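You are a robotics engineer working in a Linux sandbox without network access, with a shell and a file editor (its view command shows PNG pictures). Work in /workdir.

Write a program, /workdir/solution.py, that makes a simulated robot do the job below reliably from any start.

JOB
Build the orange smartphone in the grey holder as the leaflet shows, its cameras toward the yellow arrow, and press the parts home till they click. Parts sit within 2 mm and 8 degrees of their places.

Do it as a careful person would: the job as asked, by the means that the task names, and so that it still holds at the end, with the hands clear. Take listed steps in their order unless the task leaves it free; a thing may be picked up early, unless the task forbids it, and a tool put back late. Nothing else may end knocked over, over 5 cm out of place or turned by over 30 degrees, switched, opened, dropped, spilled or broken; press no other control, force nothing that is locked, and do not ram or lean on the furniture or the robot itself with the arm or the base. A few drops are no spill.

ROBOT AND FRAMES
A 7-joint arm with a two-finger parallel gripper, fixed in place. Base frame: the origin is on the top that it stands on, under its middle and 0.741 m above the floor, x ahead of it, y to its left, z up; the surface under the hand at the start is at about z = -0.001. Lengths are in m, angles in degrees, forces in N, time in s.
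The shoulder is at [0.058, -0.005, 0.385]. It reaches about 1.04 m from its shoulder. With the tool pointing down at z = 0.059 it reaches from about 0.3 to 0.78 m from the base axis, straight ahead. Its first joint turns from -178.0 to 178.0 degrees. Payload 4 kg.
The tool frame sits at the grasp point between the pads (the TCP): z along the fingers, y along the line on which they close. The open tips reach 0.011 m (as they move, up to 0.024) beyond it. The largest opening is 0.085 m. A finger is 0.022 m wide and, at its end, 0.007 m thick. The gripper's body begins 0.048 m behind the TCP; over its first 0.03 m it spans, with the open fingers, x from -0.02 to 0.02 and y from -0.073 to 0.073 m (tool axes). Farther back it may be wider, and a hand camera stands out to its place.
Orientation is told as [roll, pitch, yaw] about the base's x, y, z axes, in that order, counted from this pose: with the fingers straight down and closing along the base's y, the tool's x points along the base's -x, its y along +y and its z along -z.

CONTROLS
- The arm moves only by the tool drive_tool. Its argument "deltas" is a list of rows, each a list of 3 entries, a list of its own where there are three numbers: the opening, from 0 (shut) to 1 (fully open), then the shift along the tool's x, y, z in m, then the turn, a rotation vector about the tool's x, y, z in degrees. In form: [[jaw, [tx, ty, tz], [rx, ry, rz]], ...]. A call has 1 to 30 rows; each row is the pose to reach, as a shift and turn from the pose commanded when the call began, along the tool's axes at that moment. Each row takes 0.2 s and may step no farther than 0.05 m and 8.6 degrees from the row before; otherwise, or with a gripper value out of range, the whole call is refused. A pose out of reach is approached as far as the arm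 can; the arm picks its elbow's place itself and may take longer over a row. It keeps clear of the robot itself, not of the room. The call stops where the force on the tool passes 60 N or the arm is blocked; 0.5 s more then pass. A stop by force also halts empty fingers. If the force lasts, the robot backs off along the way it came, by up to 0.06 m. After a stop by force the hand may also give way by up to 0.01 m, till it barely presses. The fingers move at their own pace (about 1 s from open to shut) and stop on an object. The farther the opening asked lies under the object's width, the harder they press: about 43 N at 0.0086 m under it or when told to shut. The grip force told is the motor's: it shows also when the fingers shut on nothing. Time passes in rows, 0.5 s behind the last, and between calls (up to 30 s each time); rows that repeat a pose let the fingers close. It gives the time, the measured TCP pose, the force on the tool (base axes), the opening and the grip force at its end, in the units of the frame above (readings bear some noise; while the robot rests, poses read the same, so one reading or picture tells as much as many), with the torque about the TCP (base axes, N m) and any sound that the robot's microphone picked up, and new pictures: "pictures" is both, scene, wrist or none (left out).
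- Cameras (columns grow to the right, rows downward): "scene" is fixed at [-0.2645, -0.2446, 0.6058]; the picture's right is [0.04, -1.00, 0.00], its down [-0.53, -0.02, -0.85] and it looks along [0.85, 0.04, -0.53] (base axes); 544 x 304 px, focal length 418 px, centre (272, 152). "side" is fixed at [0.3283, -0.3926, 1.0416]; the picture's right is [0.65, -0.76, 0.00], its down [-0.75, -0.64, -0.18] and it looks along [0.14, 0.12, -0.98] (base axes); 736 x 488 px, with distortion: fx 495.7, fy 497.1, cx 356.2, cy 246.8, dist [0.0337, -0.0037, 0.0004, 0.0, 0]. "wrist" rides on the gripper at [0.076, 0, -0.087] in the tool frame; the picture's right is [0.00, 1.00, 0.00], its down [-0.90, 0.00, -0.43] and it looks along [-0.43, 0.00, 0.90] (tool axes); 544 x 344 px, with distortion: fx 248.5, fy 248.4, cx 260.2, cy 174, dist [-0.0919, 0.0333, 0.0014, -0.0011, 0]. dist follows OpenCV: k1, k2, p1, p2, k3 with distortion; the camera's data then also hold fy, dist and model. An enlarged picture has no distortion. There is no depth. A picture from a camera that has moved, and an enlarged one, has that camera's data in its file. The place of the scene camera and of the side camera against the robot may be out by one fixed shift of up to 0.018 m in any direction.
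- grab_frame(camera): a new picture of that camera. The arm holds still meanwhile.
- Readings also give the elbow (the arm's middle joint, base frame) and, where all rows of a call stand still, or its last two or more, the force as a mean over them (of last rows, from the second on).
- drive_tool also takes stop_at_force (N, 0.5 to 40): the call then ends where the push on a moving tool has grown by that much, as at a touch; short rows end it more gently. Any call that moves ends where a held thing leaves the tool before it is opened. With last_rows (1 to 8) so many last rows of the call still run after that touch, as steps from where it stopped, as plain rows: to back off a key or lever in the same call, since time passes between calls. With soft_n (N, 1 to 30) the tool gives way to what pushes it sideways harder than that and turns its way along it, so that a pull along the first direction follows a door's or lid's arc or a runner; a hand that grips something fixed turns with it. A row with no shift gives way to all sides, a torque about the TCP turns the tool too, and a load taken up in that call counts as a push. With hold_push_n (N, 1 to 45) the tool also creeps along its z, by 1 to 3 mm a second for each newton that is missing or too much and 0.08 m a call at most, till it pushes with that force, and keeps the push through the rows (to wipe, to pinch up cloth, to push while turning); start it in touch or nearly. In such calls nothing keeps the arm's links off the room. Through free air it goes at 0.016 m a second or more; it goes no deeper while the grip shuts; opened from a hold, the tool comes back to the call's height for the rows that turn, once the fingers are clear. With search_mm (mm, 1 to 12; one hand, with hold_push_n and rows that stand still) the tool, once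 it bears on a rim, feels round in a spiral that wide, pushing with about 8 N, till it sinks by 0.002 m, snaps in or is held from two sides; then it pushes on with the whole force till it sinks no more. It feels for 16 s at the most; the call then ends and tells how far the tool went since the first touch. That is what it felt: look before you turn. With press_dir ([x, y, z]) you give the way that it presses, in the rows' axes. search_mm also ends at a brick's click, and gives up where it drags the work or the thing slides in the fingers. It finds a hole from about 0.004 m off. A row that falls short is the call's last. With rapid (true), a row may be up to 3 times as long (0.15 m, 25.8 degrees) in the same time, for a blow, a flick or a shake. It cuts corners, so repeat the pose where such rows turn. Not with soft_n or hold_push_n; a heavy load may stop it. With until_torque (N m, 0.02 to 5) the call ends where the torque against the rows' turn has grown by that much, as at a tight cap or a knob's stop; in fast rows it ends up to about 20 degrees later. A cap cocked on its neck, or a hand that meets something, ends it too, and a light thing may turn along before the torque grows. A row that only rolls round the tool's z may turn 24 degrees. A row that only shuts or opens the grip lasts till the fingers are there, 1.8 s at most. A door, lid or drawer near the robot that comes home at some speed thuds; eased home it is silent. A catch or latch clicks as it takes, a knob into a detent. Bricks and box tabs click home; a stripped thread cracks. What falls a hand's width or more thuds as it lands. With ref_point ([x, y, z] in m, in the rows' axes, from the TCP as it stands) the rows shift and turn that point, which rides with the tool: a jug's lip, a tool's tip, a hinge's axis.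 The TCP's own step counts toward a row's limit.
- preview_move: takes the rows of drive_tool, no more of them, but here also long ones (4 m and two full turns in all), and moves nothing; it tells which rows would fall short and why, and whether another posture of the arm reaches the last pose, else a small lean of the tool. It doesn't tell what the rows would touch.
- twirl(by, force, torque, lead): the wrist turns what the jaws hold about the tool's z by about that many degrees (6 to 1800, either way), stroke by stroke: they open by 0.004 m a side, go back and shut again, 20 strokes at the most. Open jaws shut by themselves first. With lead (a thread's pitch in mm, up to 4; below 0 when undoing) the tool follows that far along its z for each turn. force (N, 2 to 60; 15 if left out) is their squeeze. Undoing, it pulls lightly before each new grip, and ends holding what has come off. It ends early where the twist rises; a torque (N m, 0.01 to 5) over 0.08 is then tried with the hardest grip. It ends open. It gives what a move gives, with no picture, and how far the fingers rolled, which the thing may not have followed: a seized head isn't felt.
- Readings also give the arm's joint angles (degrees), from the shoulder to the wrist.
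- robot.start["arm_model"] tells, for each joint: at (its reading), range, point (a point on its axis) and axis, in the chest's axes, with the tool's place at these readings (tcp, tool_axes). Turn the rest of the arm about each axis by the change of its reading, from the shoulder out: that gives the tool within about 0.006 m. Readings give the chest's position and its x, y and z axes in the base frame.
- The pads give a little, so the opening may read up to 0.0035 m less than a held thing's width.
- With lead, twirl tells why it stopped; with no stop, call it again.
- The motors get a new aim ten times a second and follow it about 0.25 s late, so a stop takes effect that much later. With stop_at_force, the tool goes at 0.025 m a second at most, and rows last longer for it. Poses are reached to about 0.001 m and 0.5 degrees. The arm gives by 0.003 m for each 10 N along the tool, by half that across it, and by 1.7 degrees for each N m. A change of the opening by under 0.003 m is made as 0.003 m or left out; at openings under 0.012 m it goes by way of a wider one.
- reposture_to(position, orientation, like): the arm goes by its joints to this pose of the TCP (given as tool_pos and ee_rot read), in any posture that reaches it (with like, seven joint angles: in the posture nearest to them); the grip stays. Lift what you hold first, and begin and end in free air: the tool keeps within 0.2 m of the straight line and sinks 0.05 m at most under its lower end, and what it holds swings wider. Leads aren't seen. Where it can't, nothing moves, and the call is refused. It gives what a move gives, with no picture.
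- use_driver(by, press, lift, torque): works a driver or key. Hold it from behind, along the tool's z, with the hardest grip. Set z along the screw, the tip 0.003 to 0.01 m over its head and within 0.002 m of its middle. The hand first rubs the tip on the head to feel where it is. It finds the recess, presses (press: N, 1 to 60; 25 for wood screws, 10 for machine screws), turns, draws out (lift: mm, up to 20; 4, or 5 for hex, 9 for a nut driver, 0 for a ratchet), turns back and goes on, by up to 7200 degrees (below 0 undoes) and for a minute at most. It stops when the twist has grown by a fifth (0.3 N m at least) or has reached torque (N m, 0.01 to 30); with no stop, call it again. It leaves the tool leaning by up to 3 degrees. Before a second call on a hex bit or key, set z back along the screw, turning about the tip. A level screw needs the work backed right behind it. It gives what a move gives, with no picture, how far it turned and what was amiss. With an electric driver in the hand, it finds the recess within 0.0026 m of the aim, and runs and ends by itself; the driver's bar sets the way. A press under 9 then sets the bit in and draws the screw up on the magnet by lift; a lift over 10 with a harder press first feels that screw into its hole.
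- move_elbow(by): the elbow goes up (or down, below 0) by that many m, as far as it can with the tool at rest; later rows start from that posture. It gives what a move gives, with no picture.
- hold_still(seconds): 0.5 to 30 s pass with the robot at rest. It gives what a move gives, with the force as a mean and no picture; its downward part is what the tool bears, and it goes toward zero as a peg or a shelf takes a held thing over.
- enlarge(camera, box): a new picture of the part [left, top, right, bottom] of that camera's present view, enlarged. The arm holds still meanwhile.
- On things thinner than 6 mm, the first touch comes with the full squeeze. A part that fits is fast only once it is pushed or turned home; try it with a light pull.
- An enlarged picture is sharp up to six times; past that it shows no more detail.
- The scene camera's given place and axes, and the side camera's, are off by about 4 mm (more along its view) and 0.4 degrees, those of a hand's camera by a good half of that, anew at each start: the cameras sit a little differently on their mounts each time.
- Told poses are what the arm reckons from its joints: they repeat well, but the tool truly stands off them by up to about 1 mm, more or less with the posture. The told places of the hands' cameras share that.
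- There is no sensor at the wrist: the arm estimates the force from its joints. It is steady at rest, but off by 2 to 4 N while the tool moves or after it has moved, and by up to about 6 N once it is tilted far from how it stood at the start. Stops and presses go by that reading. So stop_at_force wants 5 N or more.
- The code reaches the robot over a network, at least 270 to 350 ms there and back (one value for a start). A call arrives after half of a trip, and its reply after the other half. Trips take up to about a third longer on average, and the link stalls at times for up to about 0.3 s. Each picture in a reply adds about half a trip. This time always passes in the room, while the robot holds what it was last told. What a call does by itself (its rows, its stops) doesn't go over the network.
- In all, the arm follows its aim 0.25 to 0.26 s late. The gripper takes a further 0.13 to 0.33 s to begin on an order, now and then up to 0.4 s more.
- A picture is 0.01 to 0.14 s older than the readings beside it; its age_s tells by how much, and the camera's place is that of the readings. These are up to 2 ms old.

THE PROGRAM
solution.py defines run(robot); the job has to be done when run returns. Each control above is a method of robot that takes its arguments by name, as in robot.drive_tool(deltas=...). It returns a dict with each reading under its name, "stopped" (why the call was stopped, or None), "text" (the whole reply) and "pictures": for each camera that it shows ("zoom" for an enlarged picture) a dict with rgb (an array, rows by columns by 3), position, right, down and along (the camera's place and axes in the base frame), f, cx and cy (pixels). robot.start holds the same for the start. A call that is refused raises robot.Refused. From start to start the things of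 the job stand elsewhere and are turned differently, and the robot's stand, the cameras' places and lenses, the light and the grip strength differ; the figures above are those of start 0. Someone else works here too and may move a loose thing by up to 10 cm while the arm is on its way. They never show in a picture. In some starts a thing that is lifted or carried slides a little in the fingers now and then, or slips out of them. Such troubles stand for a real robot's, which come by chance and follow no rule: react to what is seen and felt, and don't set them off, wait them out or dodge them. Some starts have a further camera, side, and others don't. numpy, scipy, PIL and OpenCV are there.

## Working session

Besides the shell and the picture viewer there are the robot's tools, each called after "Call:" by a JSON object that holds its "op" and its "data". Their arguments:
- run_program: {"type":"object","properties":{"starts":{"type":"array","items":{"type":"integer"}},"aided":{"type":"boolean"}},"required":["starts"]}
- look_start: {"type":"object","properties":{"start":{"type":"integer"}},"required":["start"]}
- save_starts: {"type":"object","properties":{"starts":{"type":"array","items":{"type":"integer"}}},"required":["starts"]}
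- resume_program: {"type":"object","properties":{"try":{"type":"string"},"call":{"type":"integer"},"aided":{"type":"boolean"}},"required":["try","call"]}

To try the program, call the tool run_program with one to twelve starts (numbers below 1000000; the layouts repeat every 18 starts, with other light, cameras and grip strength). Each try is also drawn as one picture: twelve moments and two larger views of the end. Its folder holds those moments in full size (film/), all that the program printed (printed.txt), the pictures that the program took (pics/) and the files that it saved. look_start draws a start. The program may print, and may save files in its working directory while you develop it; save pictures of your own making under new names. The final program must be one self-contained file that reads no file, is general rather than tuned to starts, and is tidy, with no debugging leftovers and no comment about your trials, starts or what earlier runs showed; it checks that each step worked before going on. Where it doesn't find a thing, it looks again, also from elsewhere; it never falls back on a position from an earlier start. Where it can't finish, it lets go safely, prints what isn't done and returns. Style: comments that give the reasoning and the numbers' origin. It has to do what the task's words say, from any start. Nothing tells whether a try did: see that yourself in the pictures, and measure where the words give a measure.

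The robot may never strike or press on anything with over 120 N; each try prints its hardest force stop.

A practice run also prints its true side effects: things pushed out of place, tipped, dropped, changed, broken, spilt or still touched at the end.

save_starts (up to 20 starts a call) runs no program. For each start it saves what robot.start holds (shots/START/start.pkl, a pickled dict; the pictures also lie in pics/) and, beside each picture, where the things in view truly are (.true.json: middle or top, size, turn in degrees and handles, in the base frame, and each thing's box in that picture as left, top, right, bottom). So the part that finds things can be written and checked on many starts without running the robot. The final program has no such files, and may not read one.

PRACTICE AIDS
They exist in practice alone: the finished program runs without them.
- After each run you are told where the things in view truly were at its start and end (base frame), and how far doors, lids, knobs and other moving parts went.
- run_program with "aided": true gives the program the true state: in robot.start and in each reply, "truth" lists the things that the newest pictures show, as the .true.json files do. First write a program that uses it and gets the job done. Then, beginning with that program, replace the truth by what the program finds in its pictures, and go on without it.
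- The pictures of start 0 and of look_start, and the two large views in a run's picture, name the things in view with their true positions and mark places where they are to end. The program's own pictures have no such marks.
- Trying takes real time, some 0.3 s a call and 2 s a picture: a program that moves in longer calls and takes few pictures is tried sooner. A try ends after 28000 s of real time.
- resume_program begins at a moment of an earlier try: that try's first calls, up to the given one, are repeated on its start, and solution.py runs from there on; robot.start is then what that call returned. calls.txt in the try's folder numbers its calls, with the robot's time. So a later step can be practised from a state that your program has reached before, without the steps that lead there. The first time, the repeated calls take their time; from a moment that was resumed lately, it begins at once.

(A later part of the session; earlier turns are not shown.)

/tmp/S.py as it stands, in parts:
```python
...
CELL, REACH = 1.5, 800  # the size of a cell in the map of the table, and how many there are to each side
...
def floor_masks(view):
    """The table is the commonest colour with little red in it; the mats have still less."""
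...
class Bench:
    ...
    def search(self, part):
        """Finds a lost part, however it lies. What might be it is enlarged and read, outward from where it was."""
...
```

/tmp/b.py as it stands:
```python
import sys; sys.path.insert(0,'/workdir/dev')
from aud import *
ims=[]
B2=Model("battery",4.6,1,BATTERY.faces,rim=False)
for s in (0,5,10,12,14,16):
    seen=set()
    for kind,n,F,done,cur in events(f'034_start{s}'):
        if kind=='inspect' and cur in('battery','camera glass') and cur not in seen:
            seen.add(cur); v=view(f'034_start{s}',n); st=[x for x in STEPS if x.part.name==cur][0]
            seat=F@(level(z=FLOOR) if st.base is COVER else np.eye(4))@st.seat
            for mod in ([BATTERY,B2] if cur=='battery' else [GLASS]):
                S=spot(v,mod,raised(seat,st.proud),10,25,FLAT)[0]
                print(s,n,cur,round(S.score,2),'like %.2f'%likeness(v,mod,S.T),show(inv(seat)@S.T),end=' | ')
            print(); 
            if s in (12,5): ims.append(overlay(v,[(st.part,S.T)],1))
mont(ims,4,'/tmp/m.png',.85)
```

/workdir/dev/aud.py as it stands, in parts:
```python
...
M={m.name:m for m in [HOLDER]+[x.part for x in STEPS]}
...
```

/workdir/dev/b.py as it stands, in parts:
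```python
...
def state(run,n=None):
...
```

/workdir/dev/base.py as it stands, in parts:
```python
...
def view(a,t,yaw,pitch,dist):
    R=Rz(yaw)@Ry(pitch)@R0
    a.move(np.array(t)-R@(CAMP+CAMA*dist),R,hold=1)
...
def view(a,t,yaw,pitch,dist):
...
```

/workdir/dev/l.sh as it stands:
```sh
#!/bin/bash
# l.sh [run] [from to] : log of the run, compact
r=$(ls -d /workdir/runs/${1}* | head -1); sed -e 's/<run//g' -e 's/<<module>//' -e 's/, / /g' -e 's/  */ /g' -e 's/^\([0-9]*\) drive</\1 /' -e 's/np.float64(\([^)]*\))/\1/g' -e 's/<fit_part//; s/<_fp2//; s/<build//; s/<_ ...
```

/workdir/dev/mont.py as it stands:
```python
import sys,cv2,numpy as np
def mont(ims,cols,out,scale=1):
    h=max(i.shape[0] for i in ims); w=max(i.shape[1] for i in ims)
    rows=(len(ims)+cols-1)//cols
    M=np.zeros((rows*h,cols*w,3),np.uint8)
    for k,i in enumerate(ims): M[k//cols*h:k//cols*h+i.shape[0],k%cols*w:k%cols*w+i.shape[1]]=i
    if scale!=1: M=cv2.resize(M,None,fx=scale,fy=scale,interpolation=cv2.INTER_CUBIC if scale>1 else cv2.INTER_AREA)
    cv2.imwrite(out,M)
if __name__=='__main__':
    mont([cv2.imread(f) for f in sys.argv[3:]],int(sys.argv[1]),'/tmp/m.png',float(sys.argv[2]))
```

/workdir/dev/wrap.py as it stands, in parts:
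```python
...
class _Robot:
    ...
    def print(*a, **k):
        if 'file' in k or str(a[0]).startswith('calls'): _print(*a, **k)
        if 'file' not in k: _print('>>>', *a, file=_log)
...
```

```bash
cd /workdir && dev/l.sh 063_start58 555 592 | cut -c1-260; cat src/2_kit.py
```

```text
555 follow<move<recover<attempt 4 t 1030.6 [348.2 -377.1 80.8] [-0.2 0.5 -78.3] F [-1.4 -0.4 -0.7] o 8.0 0.1 
 # RES ====== small shield call 555 real 1086
556 follow<travel<oversee<tiles 19 t 1035.2 [349.8 -383.0 310.2] [0.0 0.1 -143.0] F [-1.4 0.1 -0.8] o 0.0 34.8 [-67 30 -21 87 11 65 80] 
557 look<oversee<tiles<search {box: [0 0 544 344]}
 # readings 560 [(0.8 1 [347.59 -338.16 -16.16 -64.08 6.71]) (0.8 1 [348.19 -338.21 -12.83 -64.04 8.9])]
 # RES search 560 [350.33 -338.22 1.46 -64.04 0.0] cpu 88
 # RES plan small shield 0 [350.33 -338.22 1.46 -64.04 0.0] (w 16 yaw 0 shift -5.5 lean 0 foot 0 turn 0 doubts 0)
561 follow<travel<travel<approach 15 t 1050.1 [347.4 -333.2 69.5] [-0.2 0.1 -63.8] F [-0.6 0.2 0.8] o 46.0 0.0 [-67 52 -27 107 43 32 127] 
562 look<examine<g<approach<pick {box: [212 152 309 213]}
 # readings 562 [(0.8 1 [351.22 -338.93 -5.25 -64.38 1.33]) (0.64 1 [348.82 -332.68 6.74 -63.93 0.59])]
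 # fit examine small shield [562] [349.46 -336.15 1.46 -64.29 0.0] d [ 0.12 -0.33 -0. ] [-0. 0. 0.09] share 0.00
 # RES examine 562 1 [349.46 -336.15 1.46 -64.29 0.0]
 # RES plan small shield 1 [349.46 -336.15 1.46 -64.29 0.0] (w 16.0 yaw 0 shift 0.0 lean 0 foot 0 turn tip0 doubts 0)
563 follow<pick 7 t 1058.7 [349.3 -336.4 30.1] [0.1 0.0 -64.4] F [-0.6 -1.5 -1.1] o 21.2 0.0 
564 touch<pick 22 {stop_at_force: 6.0} t 1062.1 [349.4 -336.7 21.5] [0.0 0.0 -64.4] F [-2.1 -0.4 1.3] o 21.2 0.2 row 12 
 # fit pick small shield [562] [349.39 -336.03 1.76 -64.3 0.0] d [ 0.01 -0.02 -0. ] [-0. 0. -0.] share 0.00
565 jog<settle<pick 8 t 1064.5 [349.2 -335.7 24.5] [0.1 0.0 -64.4] F [-2.2 -0.7 0.0] o 21.2 0.2 
566 grip<pick 1 t 1066.0 [349.2 -335.7 24.4] [0.1 0.0 -64.4] F [-2.3 -0.5 -0.1] o 17.2 0.0 
567 grip<pick 1 t 1067.4 [349.2 -335.8 24.6] [0.1 -0.1 -64.4] F [-1.9 -1.0 0.1] o 6.4 0.0 
>>> the fingers missed the small shield
568 grip<recover<attempt 1 t 1068.8 [349.2 -335.7 24.5] [0.1 0.0 -64.4] F [-2.0 -1.0 -0.5] o 21.2 0.1 
569 follow<move<recover<attempt 5 t 1070.7 [349.4 -335.8 70.0] [0.1 -0.1 -64.4] F [-1.7 -0.4 -0.4] o 21.2 0.1 
 # RES ====== small shield call 569 real 1130
 # RES plan small shield 1 [349.39 -336.03 1.76 -64.3 0.0] (w 14.0 yaw -90 shift 0.0 lean 0 foot 0 turn tip0 doubts 0)
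570 follow<travel<travel<approach 17 t 1076.0 [349.8 -336.0 69.6] [-0.1 0.1 -154.3] F [-0.5 -0.4 -0.8] o 44.4 0.0 [-54 49 -7 107 12 25 64] 
571 look<examine<g<approach<pick {box: [208 143 311 208]}
 # readings 571 [(0.8 1 [346.96 -339.78 -9.86 -64.35 0.62]) (0.79 1 [347.09 -339.72 -9.8 -64.4 6.04])]
 # fit examine small shield [571] [351.59 -337.96 1.46 -64.34 0.0] d [ 0.48 -0.42 -0. ] [-0. -0. 0.01] share 0.00
 # RES examine 571 1 [351.59 -337.96 1.46 -64.34 0.0]
 # RES plan small shield 1 [351.59 -337.96 1.46 -64.34 0.0] (w 14.0 yaw -90 shift 0.0 lean 0 foot 0 turn tip0 doubts 0)
572 follow<pick 7 t 1084.9 [351.3 -337.5 30.2] [0.1 -0.2 -154.3] F [-1.9 0.2 -0.2] o 19.2 0.0 
573 touch<pick 22 {stop_at_force: 6.0} t 1088.4 [351.7 -338.3 21.7] [0.1 -0.1 -154.3] F [-0.9 -0.3 -1.0] o 19.2 0.0 row 13 
 # fit pick small shield [571] [351.71 -337.91 1.76 -64.29 0.0] d [ 0.01 -0.01 -0. ] [-0. -0. 0.05] share 0.00
574 jog<settle<pick 6 t 1090.4 [351.2 -337.7 24.1] [0.1 -0.2 -154.3] F [-1.6 -0.6 0.0] o 19.2 0.0 
575 jog<settle<pick 8 t 1092.8 [352.2 -338.5 24.4] [0.1 -0.2 -154.3] F [-2.8 -1.2 -0.8] o 19.2 0.0 
576 jog<settle<pick 8 t 1095.3 [352.0 -337.7 24.0] [0.1 -0.2 -154.3] F [-2.1 -0.5 -0.3] o 19.2 0.1 
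577 jog<settle<pick 6 t 1097.3 [351.9 -337.5 25.0] [0.1 -0.2 -154.3] F [-2.0 -0.2 0.2] o 19.2 0.1 
578 jog<settle<pick 6 t 1099.3 [352.0 -337.6 24.7] [0.1 -0.2 -154.3] F [-2.3 -0.1 0.3] o 19.2 0.1 
579 grip<pick 1 t 1100.8 [352.1 -337.6 24.7] [0.1 -0.2 -154.3] F [-2.4 -0.1 0.4] o 15.2 0.1 
580 grip<pick 1 t 1102.2 [352.1 -337.6 24.6] [0.1 -0.2 -154.3] F [-2.3 -0.1 0.4] o 4.8 0.1 
>>> the fingers missed the small shield
581 grip<recover<attempt 1 t 1103.6 [352.1 -337.6 24.6] [0.1 -0.2 -154.3] F [-2.3 -0.1 0.4] o 18.8 0.1 
582 follow<move<recover<attempt 5 t 1105.5 [351.7 -337.2 70.0] [0.1 -0.2 -154.3] F [-0.5 0.5 -1.5] o 18.8 0.1 
 # RES ====== small shield call 582 real 1156
 # RES plan small shield 1 [351.71 -337.91 1.76 -64.29 0.0] (w 14.0 yaw -90 shift 0.0 lean 0 foot 0 turn tip0 doubts 0)
583 follow<travel<travel<approach 6 t 1108.6 [351.6 -338.5 69.9] [-0.1 0.3 -154.3] F [-1.1 -0.4 0.6] o 43.6 0.1 [-55 49 -7 106 12 26 64] 
584 look<examine<g<approach<pick {box: [207 142 311 207]}
 # readings 584 [(0.8 1 [346.79 -339.4 -9.87 -64.35 0.66]) (0.79 1 [346.93 -339.33 -9.79 -64.28 6.12])]
 # fit examine small shield [584] [351.53 -337.78 1.46 -64.41 0.0] d [ 0.48 -0.41 -0. ] [ 0. -0. -0.07] share 0.40
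 # RES examine 584 1 [351.53 -337.78 1.46 -64.41 0.0]
 # RES plan small shield 1 [351.53 -337.78 1.46 -64.41 0.0] (w 14.0 yaw -90 shift 0.0 lean 0 foot 0 turn tip0 doubts 0)
585 follow<pick 7 t 1117.6 [351.6 -337.4 29.7] [0.2 -0.1 -154.3] F [-1.1 0.8 0.3] o 18.8 0.1 
586 touch<pick 22 {stop_at_force: 6.0} t 1121.0 [351.2 -337.2 21.7] [0.1 -0.1 -154.3] F [-2.6 -0.1 1.3] o 18.8 0.5 row 13 
 # fit pick small shield [584] [351.65 -337.73 1.76 -64.41 0.0] d [ 0.01 -0.01 -0. ] [ 0. -0. 0.] share 0.40
587 jog<settle<pick 8 t 1123.5 [351.8 -337.7 24.6] [0.2 -0.1 -154.3] F [-1.4 -0.5 0.1] o 18.8 0.0 
588 grip<pick 1 t 1125.0 [351.8 -337.7 24.7] [0.2 -0.1 -154.3] F [-1.4 -0.5 0.2] o 15.6 0.0 
589 grip<pick 1 t 1126.4 [351.9 -337.7 24.7] [0.2 -0.1 -154.3] F [-1.4 -0.6 0.0] o 5.2 0.1 
>>> the fingers missed the small shield
590 grip<recover<attempt 1 t 1128.0 [351.8 -337.7 24.7] [0.2 -0.1 -154.3] F [-1.3 -0.7 0.1] o 19.2 0.0 
591 follow<move<recover<attempt 5 t 1129.8 [351.7 -338.0 69.9] [0.2 -0.1 -154.3] F [-2.0 -1.3 -0.2] o 19.2 0.0 
 # RES ====== small shield call 591 real 1177
 # RES plan small shield 1 [351.65 -337.73 1.76 -64.41 0.0] (w 16.0 yaw 0 shift 0.0 lean 0 foot 0 turn tip0 doubts 0)
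592 follow<travel<travel<approach 17 t 1135.1 [351.5 -338.2 69.8] [-0.1 0.0 -64.5] F [-1.4 -1.5 -0.4] o 46.4 0.1 [-68 53 -28 106 45 33 126] 
# ------------------------------------------------------------------- the kit
# Sizes, patterns and colours are measured on enlarged pictures of the kit. A model's
# origin is the middle of its underside; +y is the end that goes toward the arrow.

STEEL, WHITE, BLACK, SLATE = (150, 150, 148), (185, 185, 180), (45, 45, 48), (100, 103, 112)
GOLD, COPPER, RED, ORANGE = (175, 138, 48), (170, 98, 52), (165, 45, 42), (195, 72, 42)
GREEN, BLUE, LENS, INK = (45, 108, 62), (40, 62, 120), (45, 55, 105), (15, 17, 27)


@dataclass
class Face:
    """A level rounded rectangle of one colour.

    Where a wall has the colour of the face above it, the edge that shows is the wall's
    foot. `near` and `far` give that height for the sides toward and away from the camera.
    """
    colour: tuple
    w: float
    h: float
    z: float
    r: float = 0.0
    x: float = 0.0
    y: float = 0.0
    near: float = None
    far: float = None
    exact: bool = True  # whether the outline is true to the thing

    def depth(self, points):
        """How far points lie inside the outline (negative outside)."""
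        d = abs(points[..., :2] - (self.x, self.y)) - (self.w / 2 - self.r, self.h / 2 - self.r)
        return self.r - norm(np.maximum(d, 0), axis=-1) - np.minimum(d.max(-1), 0)

    def outline(self, step):
        """Rows of x, y, outward normal, near height and far height along the outline."""
        a, b, rows = self.w / 2 - self.r, self.h / 2 - self.r, []

        def spread(half):
            n = int(np.ceil(2 * half / step)) if half > 0.35 else 0
            return ((np.arange(n) + 0.5) * 2 / max(n, 1) - 1) * half

        for s in (1, -1):
            rows += [(u, s * self.h / 2, 0, s) for u in spread(a)]
            rows += [(s * self.w / 2, u, s, 0) for u in spread(b)]
        if self.r > 1.2 or not rows:
            n = 4 * int(np.ceil(2 * self.r / step))
            for t in (np.arange(n) + 0.5) * 2 * np.pi / n:
                c, s = np.cos(t), np.sin(t)
                rows.append((np.sign(c) * a + self.r * c, np.sign(s) * b + self.r * s, c, s))
        heights = [self.z if z is None else z for z in (self.near, self.far)]
        return np.array([(x + self.x, y + self.y, nx, ny, *heights) for x, y, nx, ny in rows])


def disc(colour, d, z, **more):
    return Face(colour, d, d, z, d / 2, **more)


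def grid(colour, w, h, z, xs, ys, **more):
    return [Face(colour, w, h, z, x=x, y=y, **more) for x in xs for y in ys]


class Model:
    """How a thing looks from above: faces painted one over the other."""

    def __init__(self, name, height, folds, faces, rim=True, behind=None, legs=0.0):
        self.name, self.faces, self.height, self.behind = name, faces, height, behind
        self.legs = legs  # a bracket is a thin plate on two legs of this height, at its ends along x
        self.folds = folds  # it looks the same after 1/folds of a turn; 0 if it is round
        self.size = np.array([2 * max(abs(f.x) + f.w / 2 for f in faces),
                              2 * max(abs(f.y) + f.h / 2 for f in faces)])
        self.colours = np.array([f.colour for f in faces] + [behind or BLACK], float)
        outlines = [f.outline(np.sqrt(self.size.prod()) / 40 + 0.4) for f in faces if f.exact]
        edges = np.vstack(outlines)
        inner, outer = (self.face_at(edges[:, :2] + s * edges[:, 2:4]) for s in (-0.1, 0.1))
        step = self.colours[outer] - self.colours[inner]
        keep = np.where(outer < 0, rim, step.any(1))
        # The colour step across an edge is known, except at the rim, where anything may lie behind.
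        # Metal brightens and darkens with the light, so of a small step only the change of hue counts.
        step -= step.mean(1, keepdims=True) * (abs(step.mean(1, keepdims=True)) < 40)
        known = ((outer >= 0) | bool(behind)) & (norm(step, axis=1) > 10)
        step *= (known / np.maximum(norm(step, axis=1), 1))[:, None]
        self.edges, self.steps = edges[keep], step[keep]
        self.widths = np.repeat([min(f.w, f.h) for f in faces if f.exact], [len(o) for o in outlines])[keep]
        # Points away from all edges, with the face that each lies on, for comparing colours.
        points = (np.random.default_rng(0).random((300, 2)) - 0.5) * self.size
        index, clear = self.face_at(points), np.min([abs(f.depth(points)) for f in faces], 0)
        keep = (index >= 0) & (clear > 0.2 + self.size.min() / 100)
        self.patches = np.c_[points, self.height_at(points)][keep], index[keep]

    @functools.lru_cache(maxsize=None)
    def blurred(self, blur):
        """The colours at the patches when details are smeared over `blur` mm."""
        points, own = self.patches
        index = self.face_at(points[:, None, :2] + blur * np.random.default_rng(0).normal(size=(24, 2)))
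        return self.colours[np.where(index < 0, own[:, None], index)].mean(1)

    def overturned(self):
        """The plain shapes that a fallen part may show: on its back and, if it is stout, on a side."""
        body, (w, h), t = self.faces[0], self.size, self.height
        folds = 2 if self.folds == 1 else self.folds
        back = Face(body.colour, w, h, t - self.legs - 0.3, body.r, near=body.near if t > 5 else None)
        return [Model(self.name, t, folds, [back], behind=self.behind, legs=self.legs)] + [
            Model(self.name, high, 2, [Face(body.colour, long - 0.6, t, high - 0.4)])
            for long, high in {(w, h), (h, w)} if high < 4.5 * t]

    def face_at(self, points):
        index = np.full(points.shape[:-1], -1)
        for k, face in enumerate(self.faces):
            index[face.depth(points) > 0] = k
        return index

    def height_at(self, points):
        return np.array([face.z for face in self.faces] + [-np.inf])[self.face_at(points)]

    def corners(self, margin=0.0):
        x, y = self.size / 2 + margin
        return np.array(list(itertools.product((-x, x), (-y, y), (0, self.height))))

    def box(self, T, margin=0.0):
        corners = self.corners(margin)
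        return T, corners[0], corners[-1]


FLOOR, RIM = 2.4, 3.8  # heights of the frame's pocket floors and of the walls between them

JACK = Model("headphone jack", 4.2, 2, [
    Face(GREEN, 7, 14, 4.0, 0.8), *grid(GOLD, 1.5, 2.2, 4.2, (-2, 2), (-4, 0, 4))])
EARPIECE = Model("earpiece", 3.4, 2, [Face(STEEL, 15, 9, 3.1, 0.8), Face(BLACK, 12, 6, 3.4, 1.5)])
FRONT_CAMERA = Model("front camera", 4.0, 4, [
    Face(GOLD, 9, 9, 3.7, 0.8), disc(BLACK, 6.4, 4), disc(LENS, 1.4, 4)])
REAR_CAMERA = Model("rear camera", 5.0, 4, [
    Face(STEEL, 12, 12, 4.6, 0.8), disc(BLACK, 9.4, 5), disc(LENS, 2, 5)])
MOTOR = Model("vibration motor", 3.4, 0, [disc(STEEL, 9.9, 3.1), disc(RED, 8, 3.4)])
CARD_READER = Model("memory card reader", 3.2, 2, [
    Face(STEEL, 11, 14, 2.9, 0.8), *grid(GOLD, 0.8, 8, 3.2, np.arange(-3.5, 4, 1.4), (0,))])
SIM_READER = Model("sim reader", 3.2, 2, [
    Face(STEEL, 11, 24, 2.9, 0.8), *grid(BLACK, 2, 4, 3.2, (-2.4, 2.4), (-7, 0, 7))])
SPEAKER = Model("loudspeaker", 4.2, 2, [
    Face(BLACK, 19, 15, 3.9, 1.5, near=0.5), Face(SLATE, 14, 10, 4.2, 2)])
PORT_BOARD = Model("charging port board", 4.2, 1, [
    Face(GREEN, 28, 15, 1.5, 1, near=0.8), Face(STEEL, 8.8, 7, 4.2, 0.8, 2.6, -4, exact=False),
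    Face(BLACK, 8, 3.4, 2.6, 0, -8, 3.7, near=1.6),
    *[Face(STEEL, 0.8, 1.5, 1.6, x=x, y=y) for x, y in ((-2.67, 5.5), (4.9, 5.25), (-9.87, -1.15))],
    *[Face(STEEL, 1.5, 0.8, 1.6, x=x, y=y) for x, y in ((5.33, 3.52), (-9.24, 0.52), (-6.97, -5.69), (-5.67, 0))]])
MAIN_BOARD = Model("main board", 2.6, 1, [
    Face(BLUE, 50, 22, 2.6, 1), Face(WHITE, 3.8, 13.2, 2.6, x=21.6),
    Face(GOLD, 14.55, 16.55, 1.6, 0.8, 11, near=2.6), Face(BLUE, 12.5, 14.5, 1.6, 0.5, 11),
    Face(GOLD, 24.55, 16.55, 1.6, 0.8, -10.5, near=2.6), Face(BLUE, 22.5, 14.5, 1.6, 0.5, -10.5),
    Face(BLACK, 8, 9, 1.6, x=11), Face(BLACK, 11, 11, 1.6, x=-13), Face(BLACK, 5, 7, 1.6, x=-3.5, y=2)])
SMALL_SHIELD = Model("small shield", 2.8, 2, [
    Face(COPPER, 14, 16, 2.5, 0.6), *grid(BLACK, 1, 1, 2.8, (-3.5, 3.5), (-4, 0, 4), r=0.5)])
LARGE_SHIELD = Model("large shield", 2.8, 2, [
    Face(STEEL, 24, 16, 2.5, 0.6), *grid(BLACK, 1, 1, 2.8, (-6, 6), (-4, 0, 4), r=0.5)])
BATTERY = Model("battery", 4.6, 1, [
    Face(BLACK, 40, 57, 4.2, 1.5, near=0.5), Face(WHITE, 38, 49, 4.6, 0.5, y=-3),
    Face(COPPER, 38, 5.6, 4.6, y=24.9)], rim=False)  # its black rim does not show on the frame
WIDE_BRACKET = Model("wide bracket", 4.8, 2, [
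    Face(BLACK, 53.2, 21, 4.6, near=3.8), Face(SLATE, 40, 14, 4.8)], legs=3.6)
NARROW_BRACKET = Model("narrow bracket", 4.2, 2, [
    Face(STEEL, 52.6, 14, 4.2), *grid(GOLD, 40, 1.4, 4.2, (0,), (-3, 3))], legs=3.0)
COVER = Model("orange cover", 7.8, 1, [
    Face(ORANGE, 59, 126, 7.8, 8, near=0), disc(GOLD, 8, 6.8, y=26),
    disc(BLACK, 10, 7.1, x=-18, y=51)], behind=SLATE)  # all else is less orange
COVER_PATCH = Model("patch of the cover", 7.8, 0, [disc(ORANGE, 7, 7.8)])
SENSOR = Model("fingerprint sensor", 2.8, 0, [disc(STEEL, 11.8, 2.5), disc(WHITE, 10, 2.8, exact=False)])
# In some light the sensor's steel is as bright as its white face. Only the edge between them tells its top from its back.
SENSOR_FACE = Model("sensor's face", 2.8, 0, [disc(STEEL, 11.8, 2.5), disc(WHITE, 10, 2.8)], rim=False)
GLASS = Model("camera glass", 2.8, 4, [
    Face(STEEL, 15, 15, 2.5, 1.5), Face(INK, 13, 13, 2.8, 1), disc(LENS, 7, 2.8)])

# The middles of the frame's pockets, which are 0.3 mm wider all round than their parts.
POCKETS = {JACK: (22, 50), EARPIECE: (-2, 53), FRONT_CAMERA: (12, 53), REAR_CAMERA: (-18, 51),
           MOTOR: (21, -32), CARD_READER: (21, -16), SIM_READER: (21, 6), SPEAKER: (15, -50),
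           PORT_BOARD: (-10.5, -50), MAIN_BOARD: (0, 31.5), BATTERY: (-6.5, -10.5)}
FRAME = Model("frame", RIM, 1, [
    Face(STEEL, 59, 126, FLOOR, 8), Face(BLACK, 56.4, 123.4, RIM, 6.7, near=FLOOR),
    *[Face(STEEL, *(part.size + 0.6), FLOOR, 0 if part.folds else 5.3, x, y, near=RIM)
      for part, (x, y) in POCKETS.items()]], rim=False)  # its shiny rim shows several edges

# The holder's bed carries the frame. The arrow is drawn as a disc inside its triangle.
PLATE, BED = 10.2, 24.0
SCREW_HEADS = grid(WHITE, 7.6, 7.6, PLATE + 1, (-42.5, 42.5), (-79, 79), r=3.8)
HOLDER = Model("holder", BED, 1, [
    Face(SLATE, 101, 174, PLATE, 6, near=0), Face(BLACK, 45, 134, BED, near=PLATE),
    *grid(BLACK, 67, 16, BED + 3, (0,), (-59, 59), near=PLATE), *SCREW_HEADS,
    disc(GOLD, 13, BED, y=75, exact=False)])
ARROW = Model("arrow", BED, 0, [disc(GOLD, 10, BED)])
HOLDER_BOXES = [((-50.5, -87, 0), (50.5, 87, PLATE + 1)), ((-22.5, -67, 0), (22.5, 87, BED))] + [
    ((x - 5.5, y - 8, 0), (x + 5.5, y + 8, BED + 3.9)) for x in (-28, 28) for y in (-59, 59)]

# The sides of the two shut fingers as the wrist camera sees them, with the slit between the pads.
FINGERS = Model("fingers", 0, 2, [Face(SLATE, 11.2, 33.8, 0), Face(BLACK, 1.6, 33.8, 0)])


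@dataclass(eq=False)
class Step:
    """A part, what it goes onto, and its seat there."""
    part: Model
    base: Model
    seat: np.ndarray
    proud: float = 0.0  # how far a catch holds it above its seat until it is pressed; 0 if it drops in
    walls: float = 1.6  # how high above the seat something is in its way

    @property
    def release(self):
        """A catch takes hold of its part some 2 mm up. Were the part still in the fingers, the frame would shake."""
        return 3.6 * bool(self.proud)

    @property
    def hover(self):
        """The height above the seat at which the part is lined up."""
        return max(self.walls + 0.35, self.release)


def pocket(part, proud=0.0, **more):
    return Step(part, FRAME, level(*POCKETS[part], FLOOR), proud, **more)


# The leaflet's steps 2 to 12, one to a line. Within a line, the order leaves room for the fingers.
STEPS = [
    Step(FRAME, HOLDER, level(z=BED), walls=6),
    pocket(JACK), pocket(EARPIECE),
    pocket(FRONT_CAMERA, 1.4), pocket(REAR_CAMERA, 1.4),
    pocket(MOTOR), pocket(CARD_READER), pocket(SIM_READER),
    pocket(PORT_BOARD, 1.4), pocket(SPEAKER),
    pocket(MAIN_BOARD, 1.4, walls=5.2),  # the fingers reach below it, and have to stay above the jack
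    Step(LARGE_SHIELD, MAIN_BOARD, level(-10.5, 0, 1.8), 1.2), Step(SMALL_SHIELD, MAIN_BOARD, level(11, 0, 1.8), 1.2),
    pocket(BATTERY, 1.4, walls=4.2),
    *[Step(bracket, FRAME, level(0, y, RIM), 1.4, walls=4.6) for bracket, y in ((WIDE_BRACKET, 31.5), (NARROW_BRACKET, -50))],
    Step(COVER, FRAME, level(z=FLOOR), 1.4, walls=7),
    Step(SENSOR, COVER, level(0, 26, 6.8), 1.2), Step(GLASS, COVER, level(-18, 51, 6.8), 1.2)]
```

```bash
cd /workdir && cat dev/w.sh dev/b.py dev/load.py; dev/w.sh 063 3 0.9 58:557r 58:562 58:571
```

```text
#!/bin/bash
# w.sh run cols scale start:n ...   (n = call; the last picture at or before it; suffix r = raw)
rm -f /tmp/m.png
python3 - "$@" <<'P'
import sys,os,pickle,cv2,numpy as np
sys.path.insert(0,'/workdir/dev'); from mont import mont
ims=[]
for a in sys.argv[4:]:
    *R,s,n=a.split(":"); r=f"/workdir/runs/{(R or sys.argv[1:])[0]}_start{s}"; k=int(n.strip('r'))
    while not os.path.exists(f'{r}/v/{k}.pkl'): k-=1
    f=f'{r}/v/{k}.jpg'
    im=cv2.imread(f) if os.path.exists(f) and 'r' not in n else np.ascontiguousarray(pickle.load(open(f'{r}/v/{k}.pkl','rb'))['rgb'][...,::-1])
    im[:24,:130]=0; cv2.putText(im,f'{s}:{k}',(4,20),0,.8,(255,255,255),2); ims.append(im)
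mont(ims,int(sys.argv[2]),'/tmp/m.png',float(sys.argv[3]))
P
from load import *
import re
def state(run,n=None):
    fs=sorted(glob.glob(f'/workdir/runs/{run}/state/*.pkl'),key=lambda f:int(f.split('/')[-1][:-4]))
    d=pickle.load(open(f'/workdir/runs/{run}/state/{n}.pkl' if n else fs[0],'rb'))
    M={m.name:m for m in [HOLDER]+[x.part for x in STEPS]}
    s=Job(types.SimpleNamespace(start=d['start'])); s.arm.mount,s.bench.table=d['mount'],d['table']
    s.bench.stands,s.bench.last=({M[k]:b for k,b in d[f].items()} for f in('stands','last'))
    s.at.update({M[k]:T for k,T in d['at'].items()}); s.bench.mats=np.unpackbits(d['mats'])[:s.bench.mats.size].reshape(s.bench.mats.shape)-.5
    s.built=[STEPS[k] for k in d['built']]; s.bench.fallen={M[k] for k in d['fallen']}
    for vd,a in d['over']:
        v=View.__new__(View); v.__dict__=vd; s.bench.overviews.append((v,a))
    return s
import glob,sys,types,pickle,json,time
sys.path.insert(0,'/workdir/dev')
from mont import mont
open('/tmp/S.py','w').write(''.join(open(f).read() for f in sorted(glob.glob('/workdir/src/*.py'))))
sys.path.insert(0,'/tmp')
from S import *
np.set_printoptions(precision=2,suppress=True,linewidth=200)
def show(T): return np.r_[T[:3,3],yaw_of(T),tilt_of(T)].round(1)
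def truth(i):
    T={}
    for f in glob.glob(f'/workdir/shots/{i}/pics/*.true.json'):
        for t in json.load(open(f))['things']: T[t['name']]=t
    return T
def view(run,n):
    d=pickle.load(open(sorted(glob.glob(f'/workdir/runs/{run}*'))[0]+f'/v/{n}.pkl','rb')); v=View.__new__(View); v.__dict__=d; v.rgb=v.rgb.astype(np.float32); return v
def overlay(v,items,scale=2):
    im=cv2.resize(np.ascontiguousarray(v.rgb[...,::-1].astype(np.uint8)),None,fx=scale,fy=scale,interpolation=cv2.INTER_CUBIC)
    for model,T in items:
        P=carry(T,edges_of(model,T,v.T[:3,3])[0])
        for p in v.pixels(P)[v.shows(P)]: cv2.circle(im,tuple(int(round(((x+.5)*scale-.5)*16)) for x in p),14,(0,255,255),-1,cv2.LINE_AA,4)
    return im
```

View /tmp/m.png

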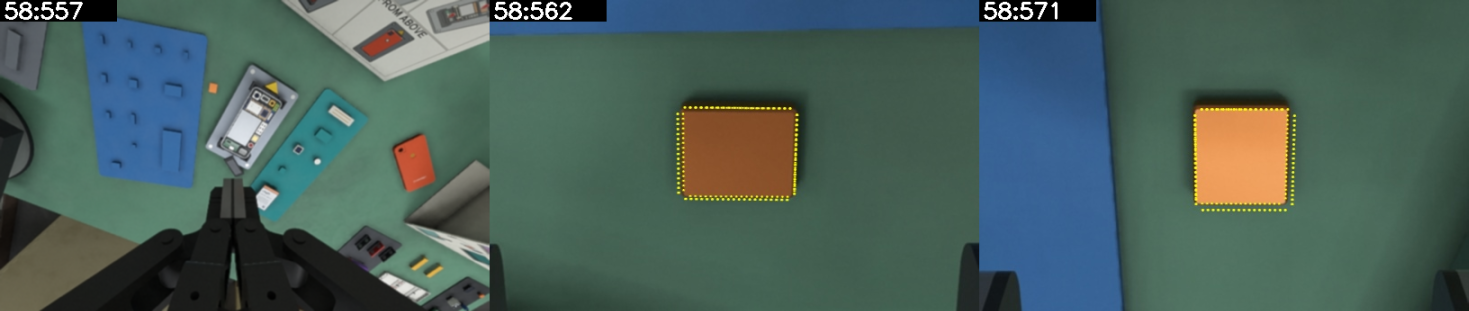

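```bash
cd /workdir/dev && cat > /tmp/a.py <<'E'
from b import *
ims=[]
for n in (555,569,675):
    s=state('063_start58',n); m=(s.bench.mats>0).astype(np.uint8)*255
    c,r=int(350/CELL+REACH),int(-338/CELL+REACH)
    im=cv2.cvtColor(m[r-130:r+130,c-200:c+200],cv2.COLOR_GRAY2BGR); cv2.circle(im,(200,130),3,(0,0,255),-1); ims.append(np.ascontiguousarray(im[::-1]))
v=view('063_start58',557); M=floor_masks(v)
ims=[cv2.resize(i,(544,344)) for i in ims]
ims+=[np.ascontiguousarray(v.rgb[...,::-1].astype(np.uint8))]+[cv2.cvtColor(m.astype(np.uint8)*255,cv2.COLOR_GRAY2BGR) for m in (M[0],M[1]>M[0])]
mont(ims,3,'/tmp/m.png',.9)
E
PYTHONPATH=. python3 /tmp/a.py
```

```text
Traceback (most recent call last):
  File "/tmp/a.py", line 1, in <module>
    from b import *
  File "/workdir/dev/b.py", line 1, in <module>
    from load import *
  File "/workdir/dev/load.py", line 3, in <module>
    from mont import mont
  File "/workdir/dev/mont.py", line 1, in <module>
    import sys,cv2,numpy as np
ModuleNotFoundError: No module named 'cv2'
```

View /tmp/m.png

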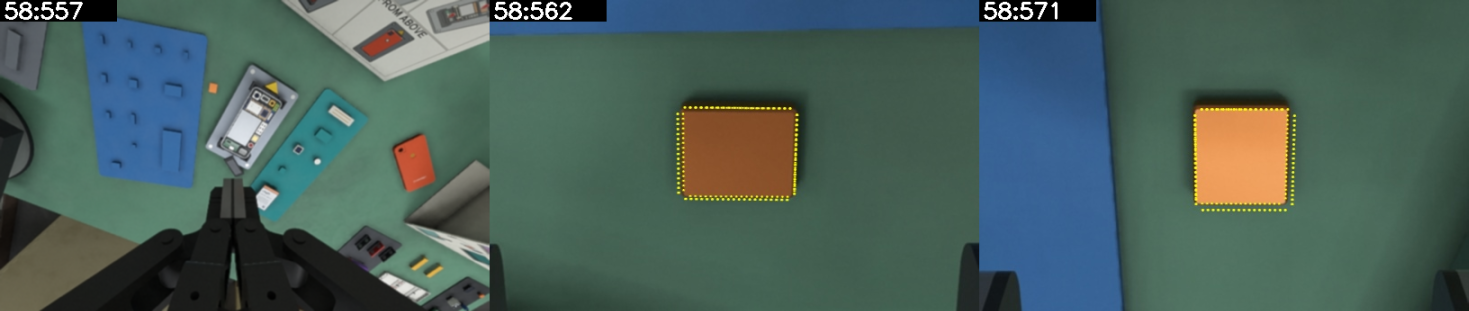

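```bash
cd /workdir/dev && rm /tmp/m.png; python3 - < /tmp/a.py
```

```text
(no output)
```

View /tmp/m.png

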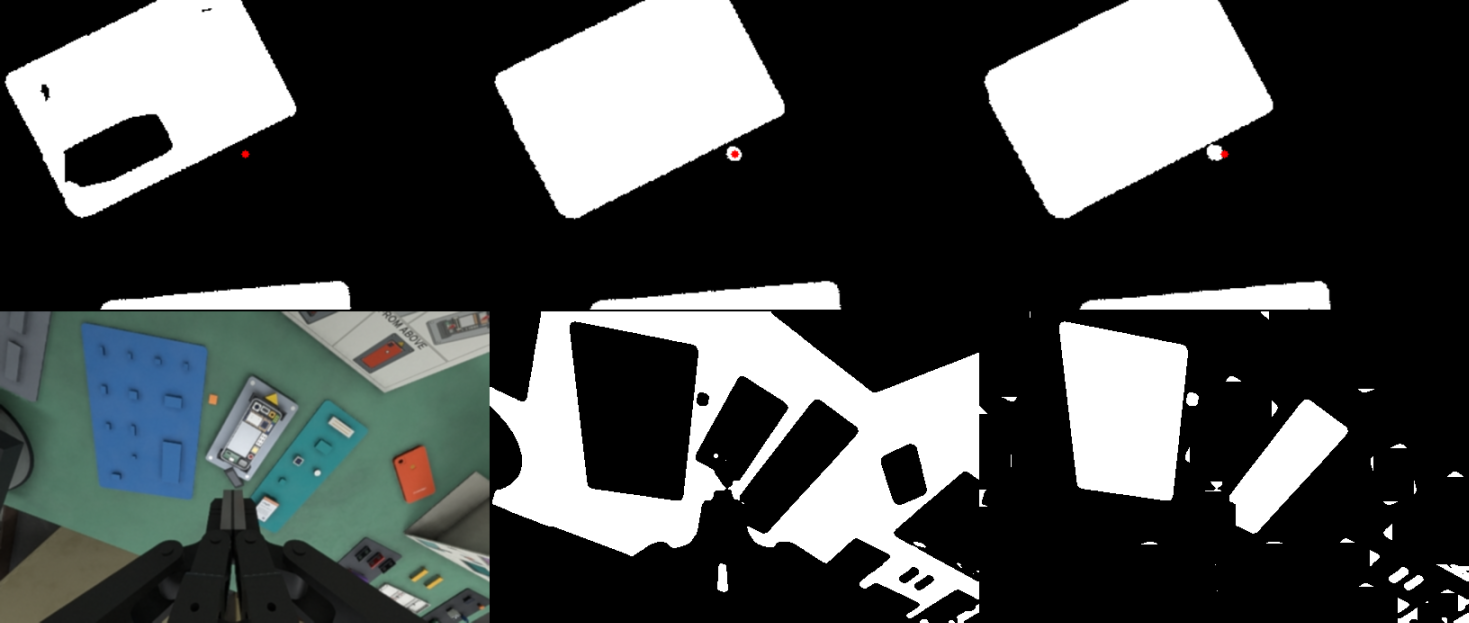

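```bash
cd /workdir && dev/l.sh 063_start56 591 642 | cut -c1-200 | grep -v 'spot\|readings' | tail -62; echo; dev/l.sh 063_start61 528 542 | cut -c1-200 | grep -v 'spot\|readings'
```

```text
603 look<place<attempt {box: [155 135 365 268]}
 # RES hold 603 [-0.17 0.56 -0.12] [-0.22 -0.09 -0.14] o 53.2
 # fit locate frame [603] [606.3 189.96 18.06 -10.92 0.0] d [0.1 0.04 0.0 0.1 0.0]
604 jog<place 9 t 1145.1 [612.3 219.7 47.1] [0.1 0.7 -100.7] F [2.7 -0.3 1.9] o 53.2 39.7 
605 jog<settle<place 9 t 1147.7 [611.9 220.1 47.4] [0.1 0.7 -100.7] F [2.2 -1.4 2.2] o 53.2 40.2 
606 jog<settle<place 9 t 1150.3 [612.2 220.6 47.4] [0.1 0.7 -100.7] F [1.7 -0.4 1.8] o 53.2 40.1 
607 jog<settle<place 9 t 1152.9 [612.1 220.0 47.5] [0.1 0.7 -100.7] F [1.3 -0.5 0.8] o 53.2 39.9 
608 look<place<attempt {box: [150 139 371 279]}
 # RES hold 608 [-0.17 0.56 -0.12] [-0.29 -0.11 -0.1 ] o 53.2
 # fit locate frame [608] [606.2 190.03 18.06 -10.93 0.0] d [-0.11 0.05 0.0 -0.01 0.0]
609 jog<place 9 t 1156.7 [612.0 220.0 47.6] [0.1 0.7 -100.7] F [1.8 0.1 0.6] o 53.2 40.3 
610 look<place<attempt {box: [150 139 371 278]}
 # RES hold 610 [-0.18 0.55 -0.12] [-0.38 -0.02 -0.05] o 53.2
 # fit locate frame [610] [606.2 190.11 18.06 -10.92 0.0] d [-0.01 0.07 0.0 0.01 0.0]
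611 jog<place 9 t 1160.6 [612.4 220.5 47.5] [0.1 0.7 -100.7] F [0.8 -2.1 0.4] o 53.2 39.8 
612 look<place<attempt {box: [150 140 370 279]}
 # RES hold 612 [-0.17 0.54 -0.12] [-0.34 -0.02 -0.1 ] o 53.2
 # fit locate frame [612] [606.28 190.09 18.06 -10.93 0.0] d [0.09 -0.01 0.0 -0.01 0.0]
613 jog<place 9 t 1164.5 [612.2 220.0 47.7] [0.1 0.7 -100.7] F [1.0 -1.9 2.4] o 53.2 40.0 
614 jog<settle<place 6 t 1166.5 [612.2 220.0 47.6] [0.1 0.7 -100.7] F [1.0 -2.1 2.8] o 53.2 39.9 
615 look<place<attempt {box: [150 139 370 278]}
 # RES hold 615 [-0.18 0.55 -0.12] [-0.34 -0.17 -0.02] o 53.2
 # fit locate frame [615] [606.22 190.04 18.06 -10.93 0.0] d [-0.06 -0.06 0.0 0.01 0.0]
616 grip<let_go<place 1 t 1169.2 [612.2 220.0 47.5] [0.1 0.7 -100.7] F [1.0 -2.1 2.7] o 57.5 0.1 
617 let_go<place 5 t 1171.0 [612.4 219.8 61.4] [0.1 0.7 -100.7] F [0.2 0.6 0.1] o 57.5 0.2 
618 follow<travel<travel<look_down_on 7 t 1173.2 [603.6 177.1 81.4] [-0.1 -0.2 -100.7] F [1.3 0.6 1.1] o 0.0 39.4 [7 59 -22 78 26 48 43] 
619 look<look_down_on<inspect<g<seat_part {box: [187 65 335 159]}
 # fit locate frame [619] [606.07 189.96 18.06 -10.89 0.0] d [-0.13 -0.11 0.0 0.04 0.0]
 # RES inspect 619 wide bracket [0.33 -0.22 1.4 4.29 0.0]
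620 follow<travel<travel<feel 7 t 1176.7 [612.1 220.4 65.7] [-0.1 -0.1 -96.7] F [1.1 0.7 2.5] o 0.0 39.4 [11 63 -22 72 26 50 44] 
621 follow<move<travel<travel 4 t 1178.3 [612.9 220.6 57.2] [-0.1 -0.1 -96.7] F [0.5 0.7 3.2] o 0.0 39.1 [11 64 -22 72 26 49 44] 
 # RES true 622 headphone BAD (3.2 -0.4 -9 16)
622 touch<feel<g<put_finger_on 15 {stop_at_force: 6.0} t 1181.4 [613.2 221.1 51.6] [-0.1 -0.1 -96.7] F [-0.4 -0.9 3.0] o 0.0 38.7 row 12 
 # RES feel 622 z 28.06 off -0.00
623 nudge<g<seat_part 7 t 1183.5 [613.0 221.4 51.5] [0.3 0.1 -100.6] F [0.1 -1.0 6.5] o 0.0 39.2 
624 nudge<g<seat_part 18 t 1187.9 [613.5 221.6 51.4] [-0.4 0.0 -101.1] F [0.0 -0.8 7.4] o 0.0 39.4 
625 rise<nudge<g<seat_part 5 t 1189.8 [612.4 221.3 60.5] [-0.6 -0.2 -101.1] F [0.5 -0.8 1.5] o 0.0 39.2 
 # RES nudge 625
626 follow<travel<travel<look_down_on 7 t 1191.9 [603.3 176.8 81.8] [0.4 0.1 -101.2] F [2.4 0.6 0.6] o 0.0 39.7 [7 59 -21 79 25 47 43] 
627 look<look_down_on<inspect<g<seat_part {box: [186 65 333 158]}
 # fit locate frame [627] [606.45 190.22 18.06 -10.92 0.0] d [0.32 0.32 0.0 -0.04 0.0]
 # RES inspect 627 wide bracket [0.03 -0.05 1.4 0.22 0.0]
628 follow<travel<travel<feel 7 t 1195.5 [612.0 221.2 66.3] [-0.1 -0.2 -101.1] F [3.6 -0.2 2.4] o 0.0 38.9 [12 63 -21 72 25 50 41] 
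629 follow<move<travel<travel 4 t 1197.0 [612.6 221.2 56.4] [0.1 0.2 -100.6] F [3.8 0.3 3.0] o 0.0 39.3 [11 64 -21 72 25 48 41] 
630 touch<feel<g<put_finger_on 15 {stop_at_force: 6.0} t 1200.0 [613.5 221.4 51.6] [0.1 0.1 -100.6] F [2.2 0.5 4.1] o 0.0 38.8 row 11 
 # RES feel 630 z 28.06 off -0.00
631 press<seat_part 2 t 1201.2 [613.3 221.3 51.4] [0.2 0.2 -100.6] F [2.0 0.9 7.4] o 0.0 39.1 
632 press<seat_part 2 t 1202.4 [613.9 221.6 51.2] [0.1 0.1 -100.6] F [-0.7 -0.8 13.1] o 0.0 39.0 
633 press<seat_part 2 t 1203.6 [613.9 221.6 51.1] [0.2 0.2 -100.6] F [-1.6 -1.0 17.6] o 0.0 38.8 
634 press<seat_part 2 t 1204.8 [613.9 221.4 51.0] [0.3 0.3 -100.6] F [-2.6 -1.2 22.2] o 0.0 39.0 
635 press<seat_part 2 t 1206.0 [613.9 221.5 50.9] [0.4 0.2 -100.6] F [-3.3 -2.4 25.5] o 0.0 38.6 
636 press<seat_part 2 t 1207.2 [613.1 221.3 49.9] [0.5 0.2 -100.6] F [-4.8 -2.9 30.0] o 0.0 39.2 {heard: snap}
637 press<seat_part 2 t 1208.4 [613.1 221.3 49.8] [0.5 0.2 -100.6] F [-6.1 -3.5 33.8] o 0.0 38.7 
638 press<seat_part 7 t 1210.6 [613.1 221.5 59.6] [0.1 0.2 -100.6] F [2.0 -0.2 1.2] o 0.0 39.6 
639 follow<travel<travel<look_down_on 8 t 1213.0 [598.0 145.4 121.1] [0.0 -0.1 -100.6] F [1.6 -1.5 1.7] o 0.0 39.0 [3 54 -23 81 24 49 46] 
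640 look<look_down_on<audit {box: [117 0 406 182]}
 # fit locate frame [640] [605.99 189.54 18.06 -11.09 0.0] d [-0.32 -0.75 0.0 -0.17 0.0]
 # RES shift 0.8
641 look<audit<attempt {box: [247 0 347 63]}
>>> the headphone jack has left its seat
642 look<audit<attempt {box: [233 134 324 192]}
 # RES ====== headphone jack call 642 real 1321

528 pick<attempt 9 t 1026.2 [448.8 4.0 65.4] [0.0 0.1 36.5] F [0.3 -1.0 0.3] o 24.0 43.0 
529 follow<travel<travel<place 13 t 1029.7 [606.9 -157.1 64.6] [0.0 0.9 45.7] F [0.2 -1.8 -0.9] o 24.0 43.4 [-10 58 10 79 -12 44 -110] 
530 follow<move<travel<travel 4 t 1031.3 [607.3 -157.2 54.9] [0.3 1.3 45.7] F [0.8 -1.4 -0.1] o 24.0 43.4 [-10 60 10 78 -12 44 -110] 
531 look<place<attempt {box: [186 154 347 256]}
 # RES hold 531 [ 0.17 0.06 -0.17] [0.01 0.01 0.21] o 24.0
 # fit locate main board [531] [613.86 -165.29 19.66 -44.02 0.0] d [0.0 -0.74 0.0 0.2 0.0]
 # RES shift 0.7
532 jog<place 9 t 1035.0 [606.9 -157.0 46.9] [0.3 1.3 45.7] F [0.2 -2.9 0.4] o 24.0 42.8 
533 jog<settle<place 9 t 1037.7 [606.0 -157.0 47.6] [0.3 1.3 45.7] F [1.0 -1.7 0.1] o 24.0 43.3 
 # RES true 534 headphone BAD (0.8 -0.4 -2 15)
534 jog<settle<place 9 t 1040.3 [606.6 -158.1 47.4] [0.3 1.3 45.7] F [1.3 -1.9 0.6] o 24.0 43.0 
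535 jog<settle<place 9 t 1043.0 [607.0 -157.6 47.4] [0.3 1.3 45.7] F [0.4 -0.9 -0.1] o 24.0 43.4 
536 jog<settle<place 9 t 1045.6 [606.3 -157.7 47.9] [0.3 1.3 45.7] F [-0.2 -1.3 1.2] o 24.0 43.6 
537 look<place<attempt {box: [182 159 349 265]}
 # RES hold 537 [ 0.16 0.04 -0.17] [0.6 0.18 0.47] o 24.0
 # fit locate main board [537] [613.64 -165.31 19.66 -44.54 0.0] d [-0.14 -0.16 0.0 -0.52 0.0]
538 jog<place 9 t 1049.4 [607.1 -157.5 47.7] [0.3 1.3 45.7] F [-0.3 -2.4 0.7] o 24.0 43.1 
539 jog<settle<place 9 t 1052.1 [606.3 -157.9 48.0] [0.3 1.3 45.7] F [0.3 -2.9 0.6] o 24.0 43.2 
540 jog<settle<place 6 t 1054.1 [606.0 -157.6 47.1] [0.3 1.3 45.7] F [-0.2 -1.2 0.5] o 24.0 43.6 
 # RES true 541 headphone ok (0.8 -0.4 0 0)
541 jog<settle<place 9 t 1056.8 [606.5 -157.4 47.9] [0.3 1.3 45.7] F [0.0 -1.9 -0.3] o 24.0 42.9 
542 look<place<attempt {box: [183 159 350 264]}
 # RES hold 542 [ 0.04 -0.04 -0.17] [1.32 0.01 0.14] o 24.0
 # fit locate main board [542] [613.5 -165.2 19.66 -44.33 0.0] d [-0.18 -0.03 0.0 0.21 0.0]
```

```bash
cd /workdir && cat > dev/jolt.py <<'E'
import sys,glob,re,collections,numpy as np
S=collections.defaultdict(list)
for f in sorted(g for r in sys.argv[1:] for g in glob.glob(f'/workdir/runs/{r}_*/log.txt')):
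    part=None; who=''; k=0; hold=None; cur=None
    for l in open(f):
        m=re.search(r'RES ====== (.*) call',l)
        if m: part=m[1]; k=0; cur=dict(s=f.split('start')[1].split('/')[0],p=0,h=0,r=0,j=0,a=0); S[part].append(cur); hold=None; ins=0
        if cur is None: continue
        if l[0].isdigit():
            who=l.split()[1]
            cur['j']+=who.startswith('jog') and 'place' in who
        m=re.search(r'fit locate .* d \[(.*)\]',l)
        if m:
            d=[float(x) for x in m[1].split(',')]; e=np.hypot(*d[:2])+abs(d[3])*.9
            if 'place' in who:
                if k>1: cur['p']=max(cur['p'],e)
                k+=1
            elif 'inspect' in who and not ins: cur['r']=e; ins=1
        m=re.search(r'RES hold \d+ \[(.*)\] \[(.*)\]',l)
        if m and 'place' in who:
            h=np.array([float(x) for x in (m[1]+' '+m[2]).split()])
            if hold is None: hold=h
            cur['h']=max(cur['h'],abs(h-hold)[:2].max())
for p,v in S.items():
    v=[c for c in v if c['j']]
    print(f'{p[:10]:10} jogs {np.mean([c["j"] for c in v] or [0]):4.1f} place',' '.join('%.1f'%c['p'] for c in v).replace('0.','.'),'| hold',' '.join('%.1f'%c['h'] for c in v).replace('0.','.'),'| rel',' '.join('%.1f'%c['r'] for c in v).replace('0.','.'))
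E
python3 dev/jolt.py 063; grep -n "def shows_face" -A22 src/3_vision.py
```

```text
frame      jogs  0.0 place  | hold  | rel 
DROP earp  jogs  0.0 place  | hold  | rel 
earpiece   jogs  0.0 place  | hold  | rel 
DROP front jogs  0.0 place  | hold  | rel 
front came jogs  0.0 place  | hold  | rel 
DROP motor jogs  0.0 place  | hold  | rel 
vibration  jogs  0.0 place  | hold  | rel 
DROP memor jogs  0.0 place  | hold  | rel 
memory car jogs  0.0 place  | hold  | rel 
DROP sim   jogs  0.0 place  | hold  | rel 
sim reader jogs  0.0 place  | hold  | rel 
DROP jack  jogs  0.0 place  | hold  | rel 
headphone  jogs  0.0 place  | hold  | rel 
DROP small jogs  0.0 place  | hold  | rel 
small shie jogs  0.0 place  | hold  | rel 
DROP louds jogs  0.0 place  | hold  | rel 
loudspeake jogs  0.0 place  | hold  | rel 
rear camer jogs  0.0 place  | hold  | rel 
charging p jogs  0.0 place  | hold  | rel 
main board jogs  0.0 place  | hold  | rel 
large shie jogs  0.0 place  | hold  | rel 
battery    jogs  0.0 place  | hold  | rel 
wide brack jogs  0.0 place  | hold  | rel 
narrow bra jogs  0.0 place  | hold  | rel 
orange cov jogs  0.0 place  | hold  | rel 
fingerprin jogs  0.0 place  | hold  | rel 
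camera gla jogs  0.0 place  | hold  | rel 
269:def shows_face(view, part, T):
270-    """The cover and the sensor look alike from both sides, but for a hole and a fine ring."""
271-    if part is COVER:
272-        hole = T @ level(*POCKETS[REAR_CAMERA])
273-        return view.shows(carry(hole, COVER_PATCH.corners())).all() and likeness(view, COVER_PATCH, hole) < 0.5
274-    return part is not SENSOR or fit(SENSOR_FACE, [view], T, (1, 1, 2, 0.1, 0.1, 0.1))[1] > 0.4
275-
276-
277-def on_side(view, part, shape, T):
278-    """The pose of a part that stands on a side: it faces the camera if its pattern shows, and else away."""
279-    if carry(inv(T), view.T[:3, 3])[1] < 0:
280-        T = T @ level(yaw=180)
281-    upright = pose((0, -part.height / 2, shape.height / 2), (-90, 0, 0)) @ level(yaw=90 * (shape.height != part.size[1]))
282-    facing = any(s.score > 0.4 for half in (0, 180) for s in spot(view, part, T @ upright @ level(yaw=half), 3, 0))
283-    return T @ level(yaw=180 * (not facing)) @ upright
```

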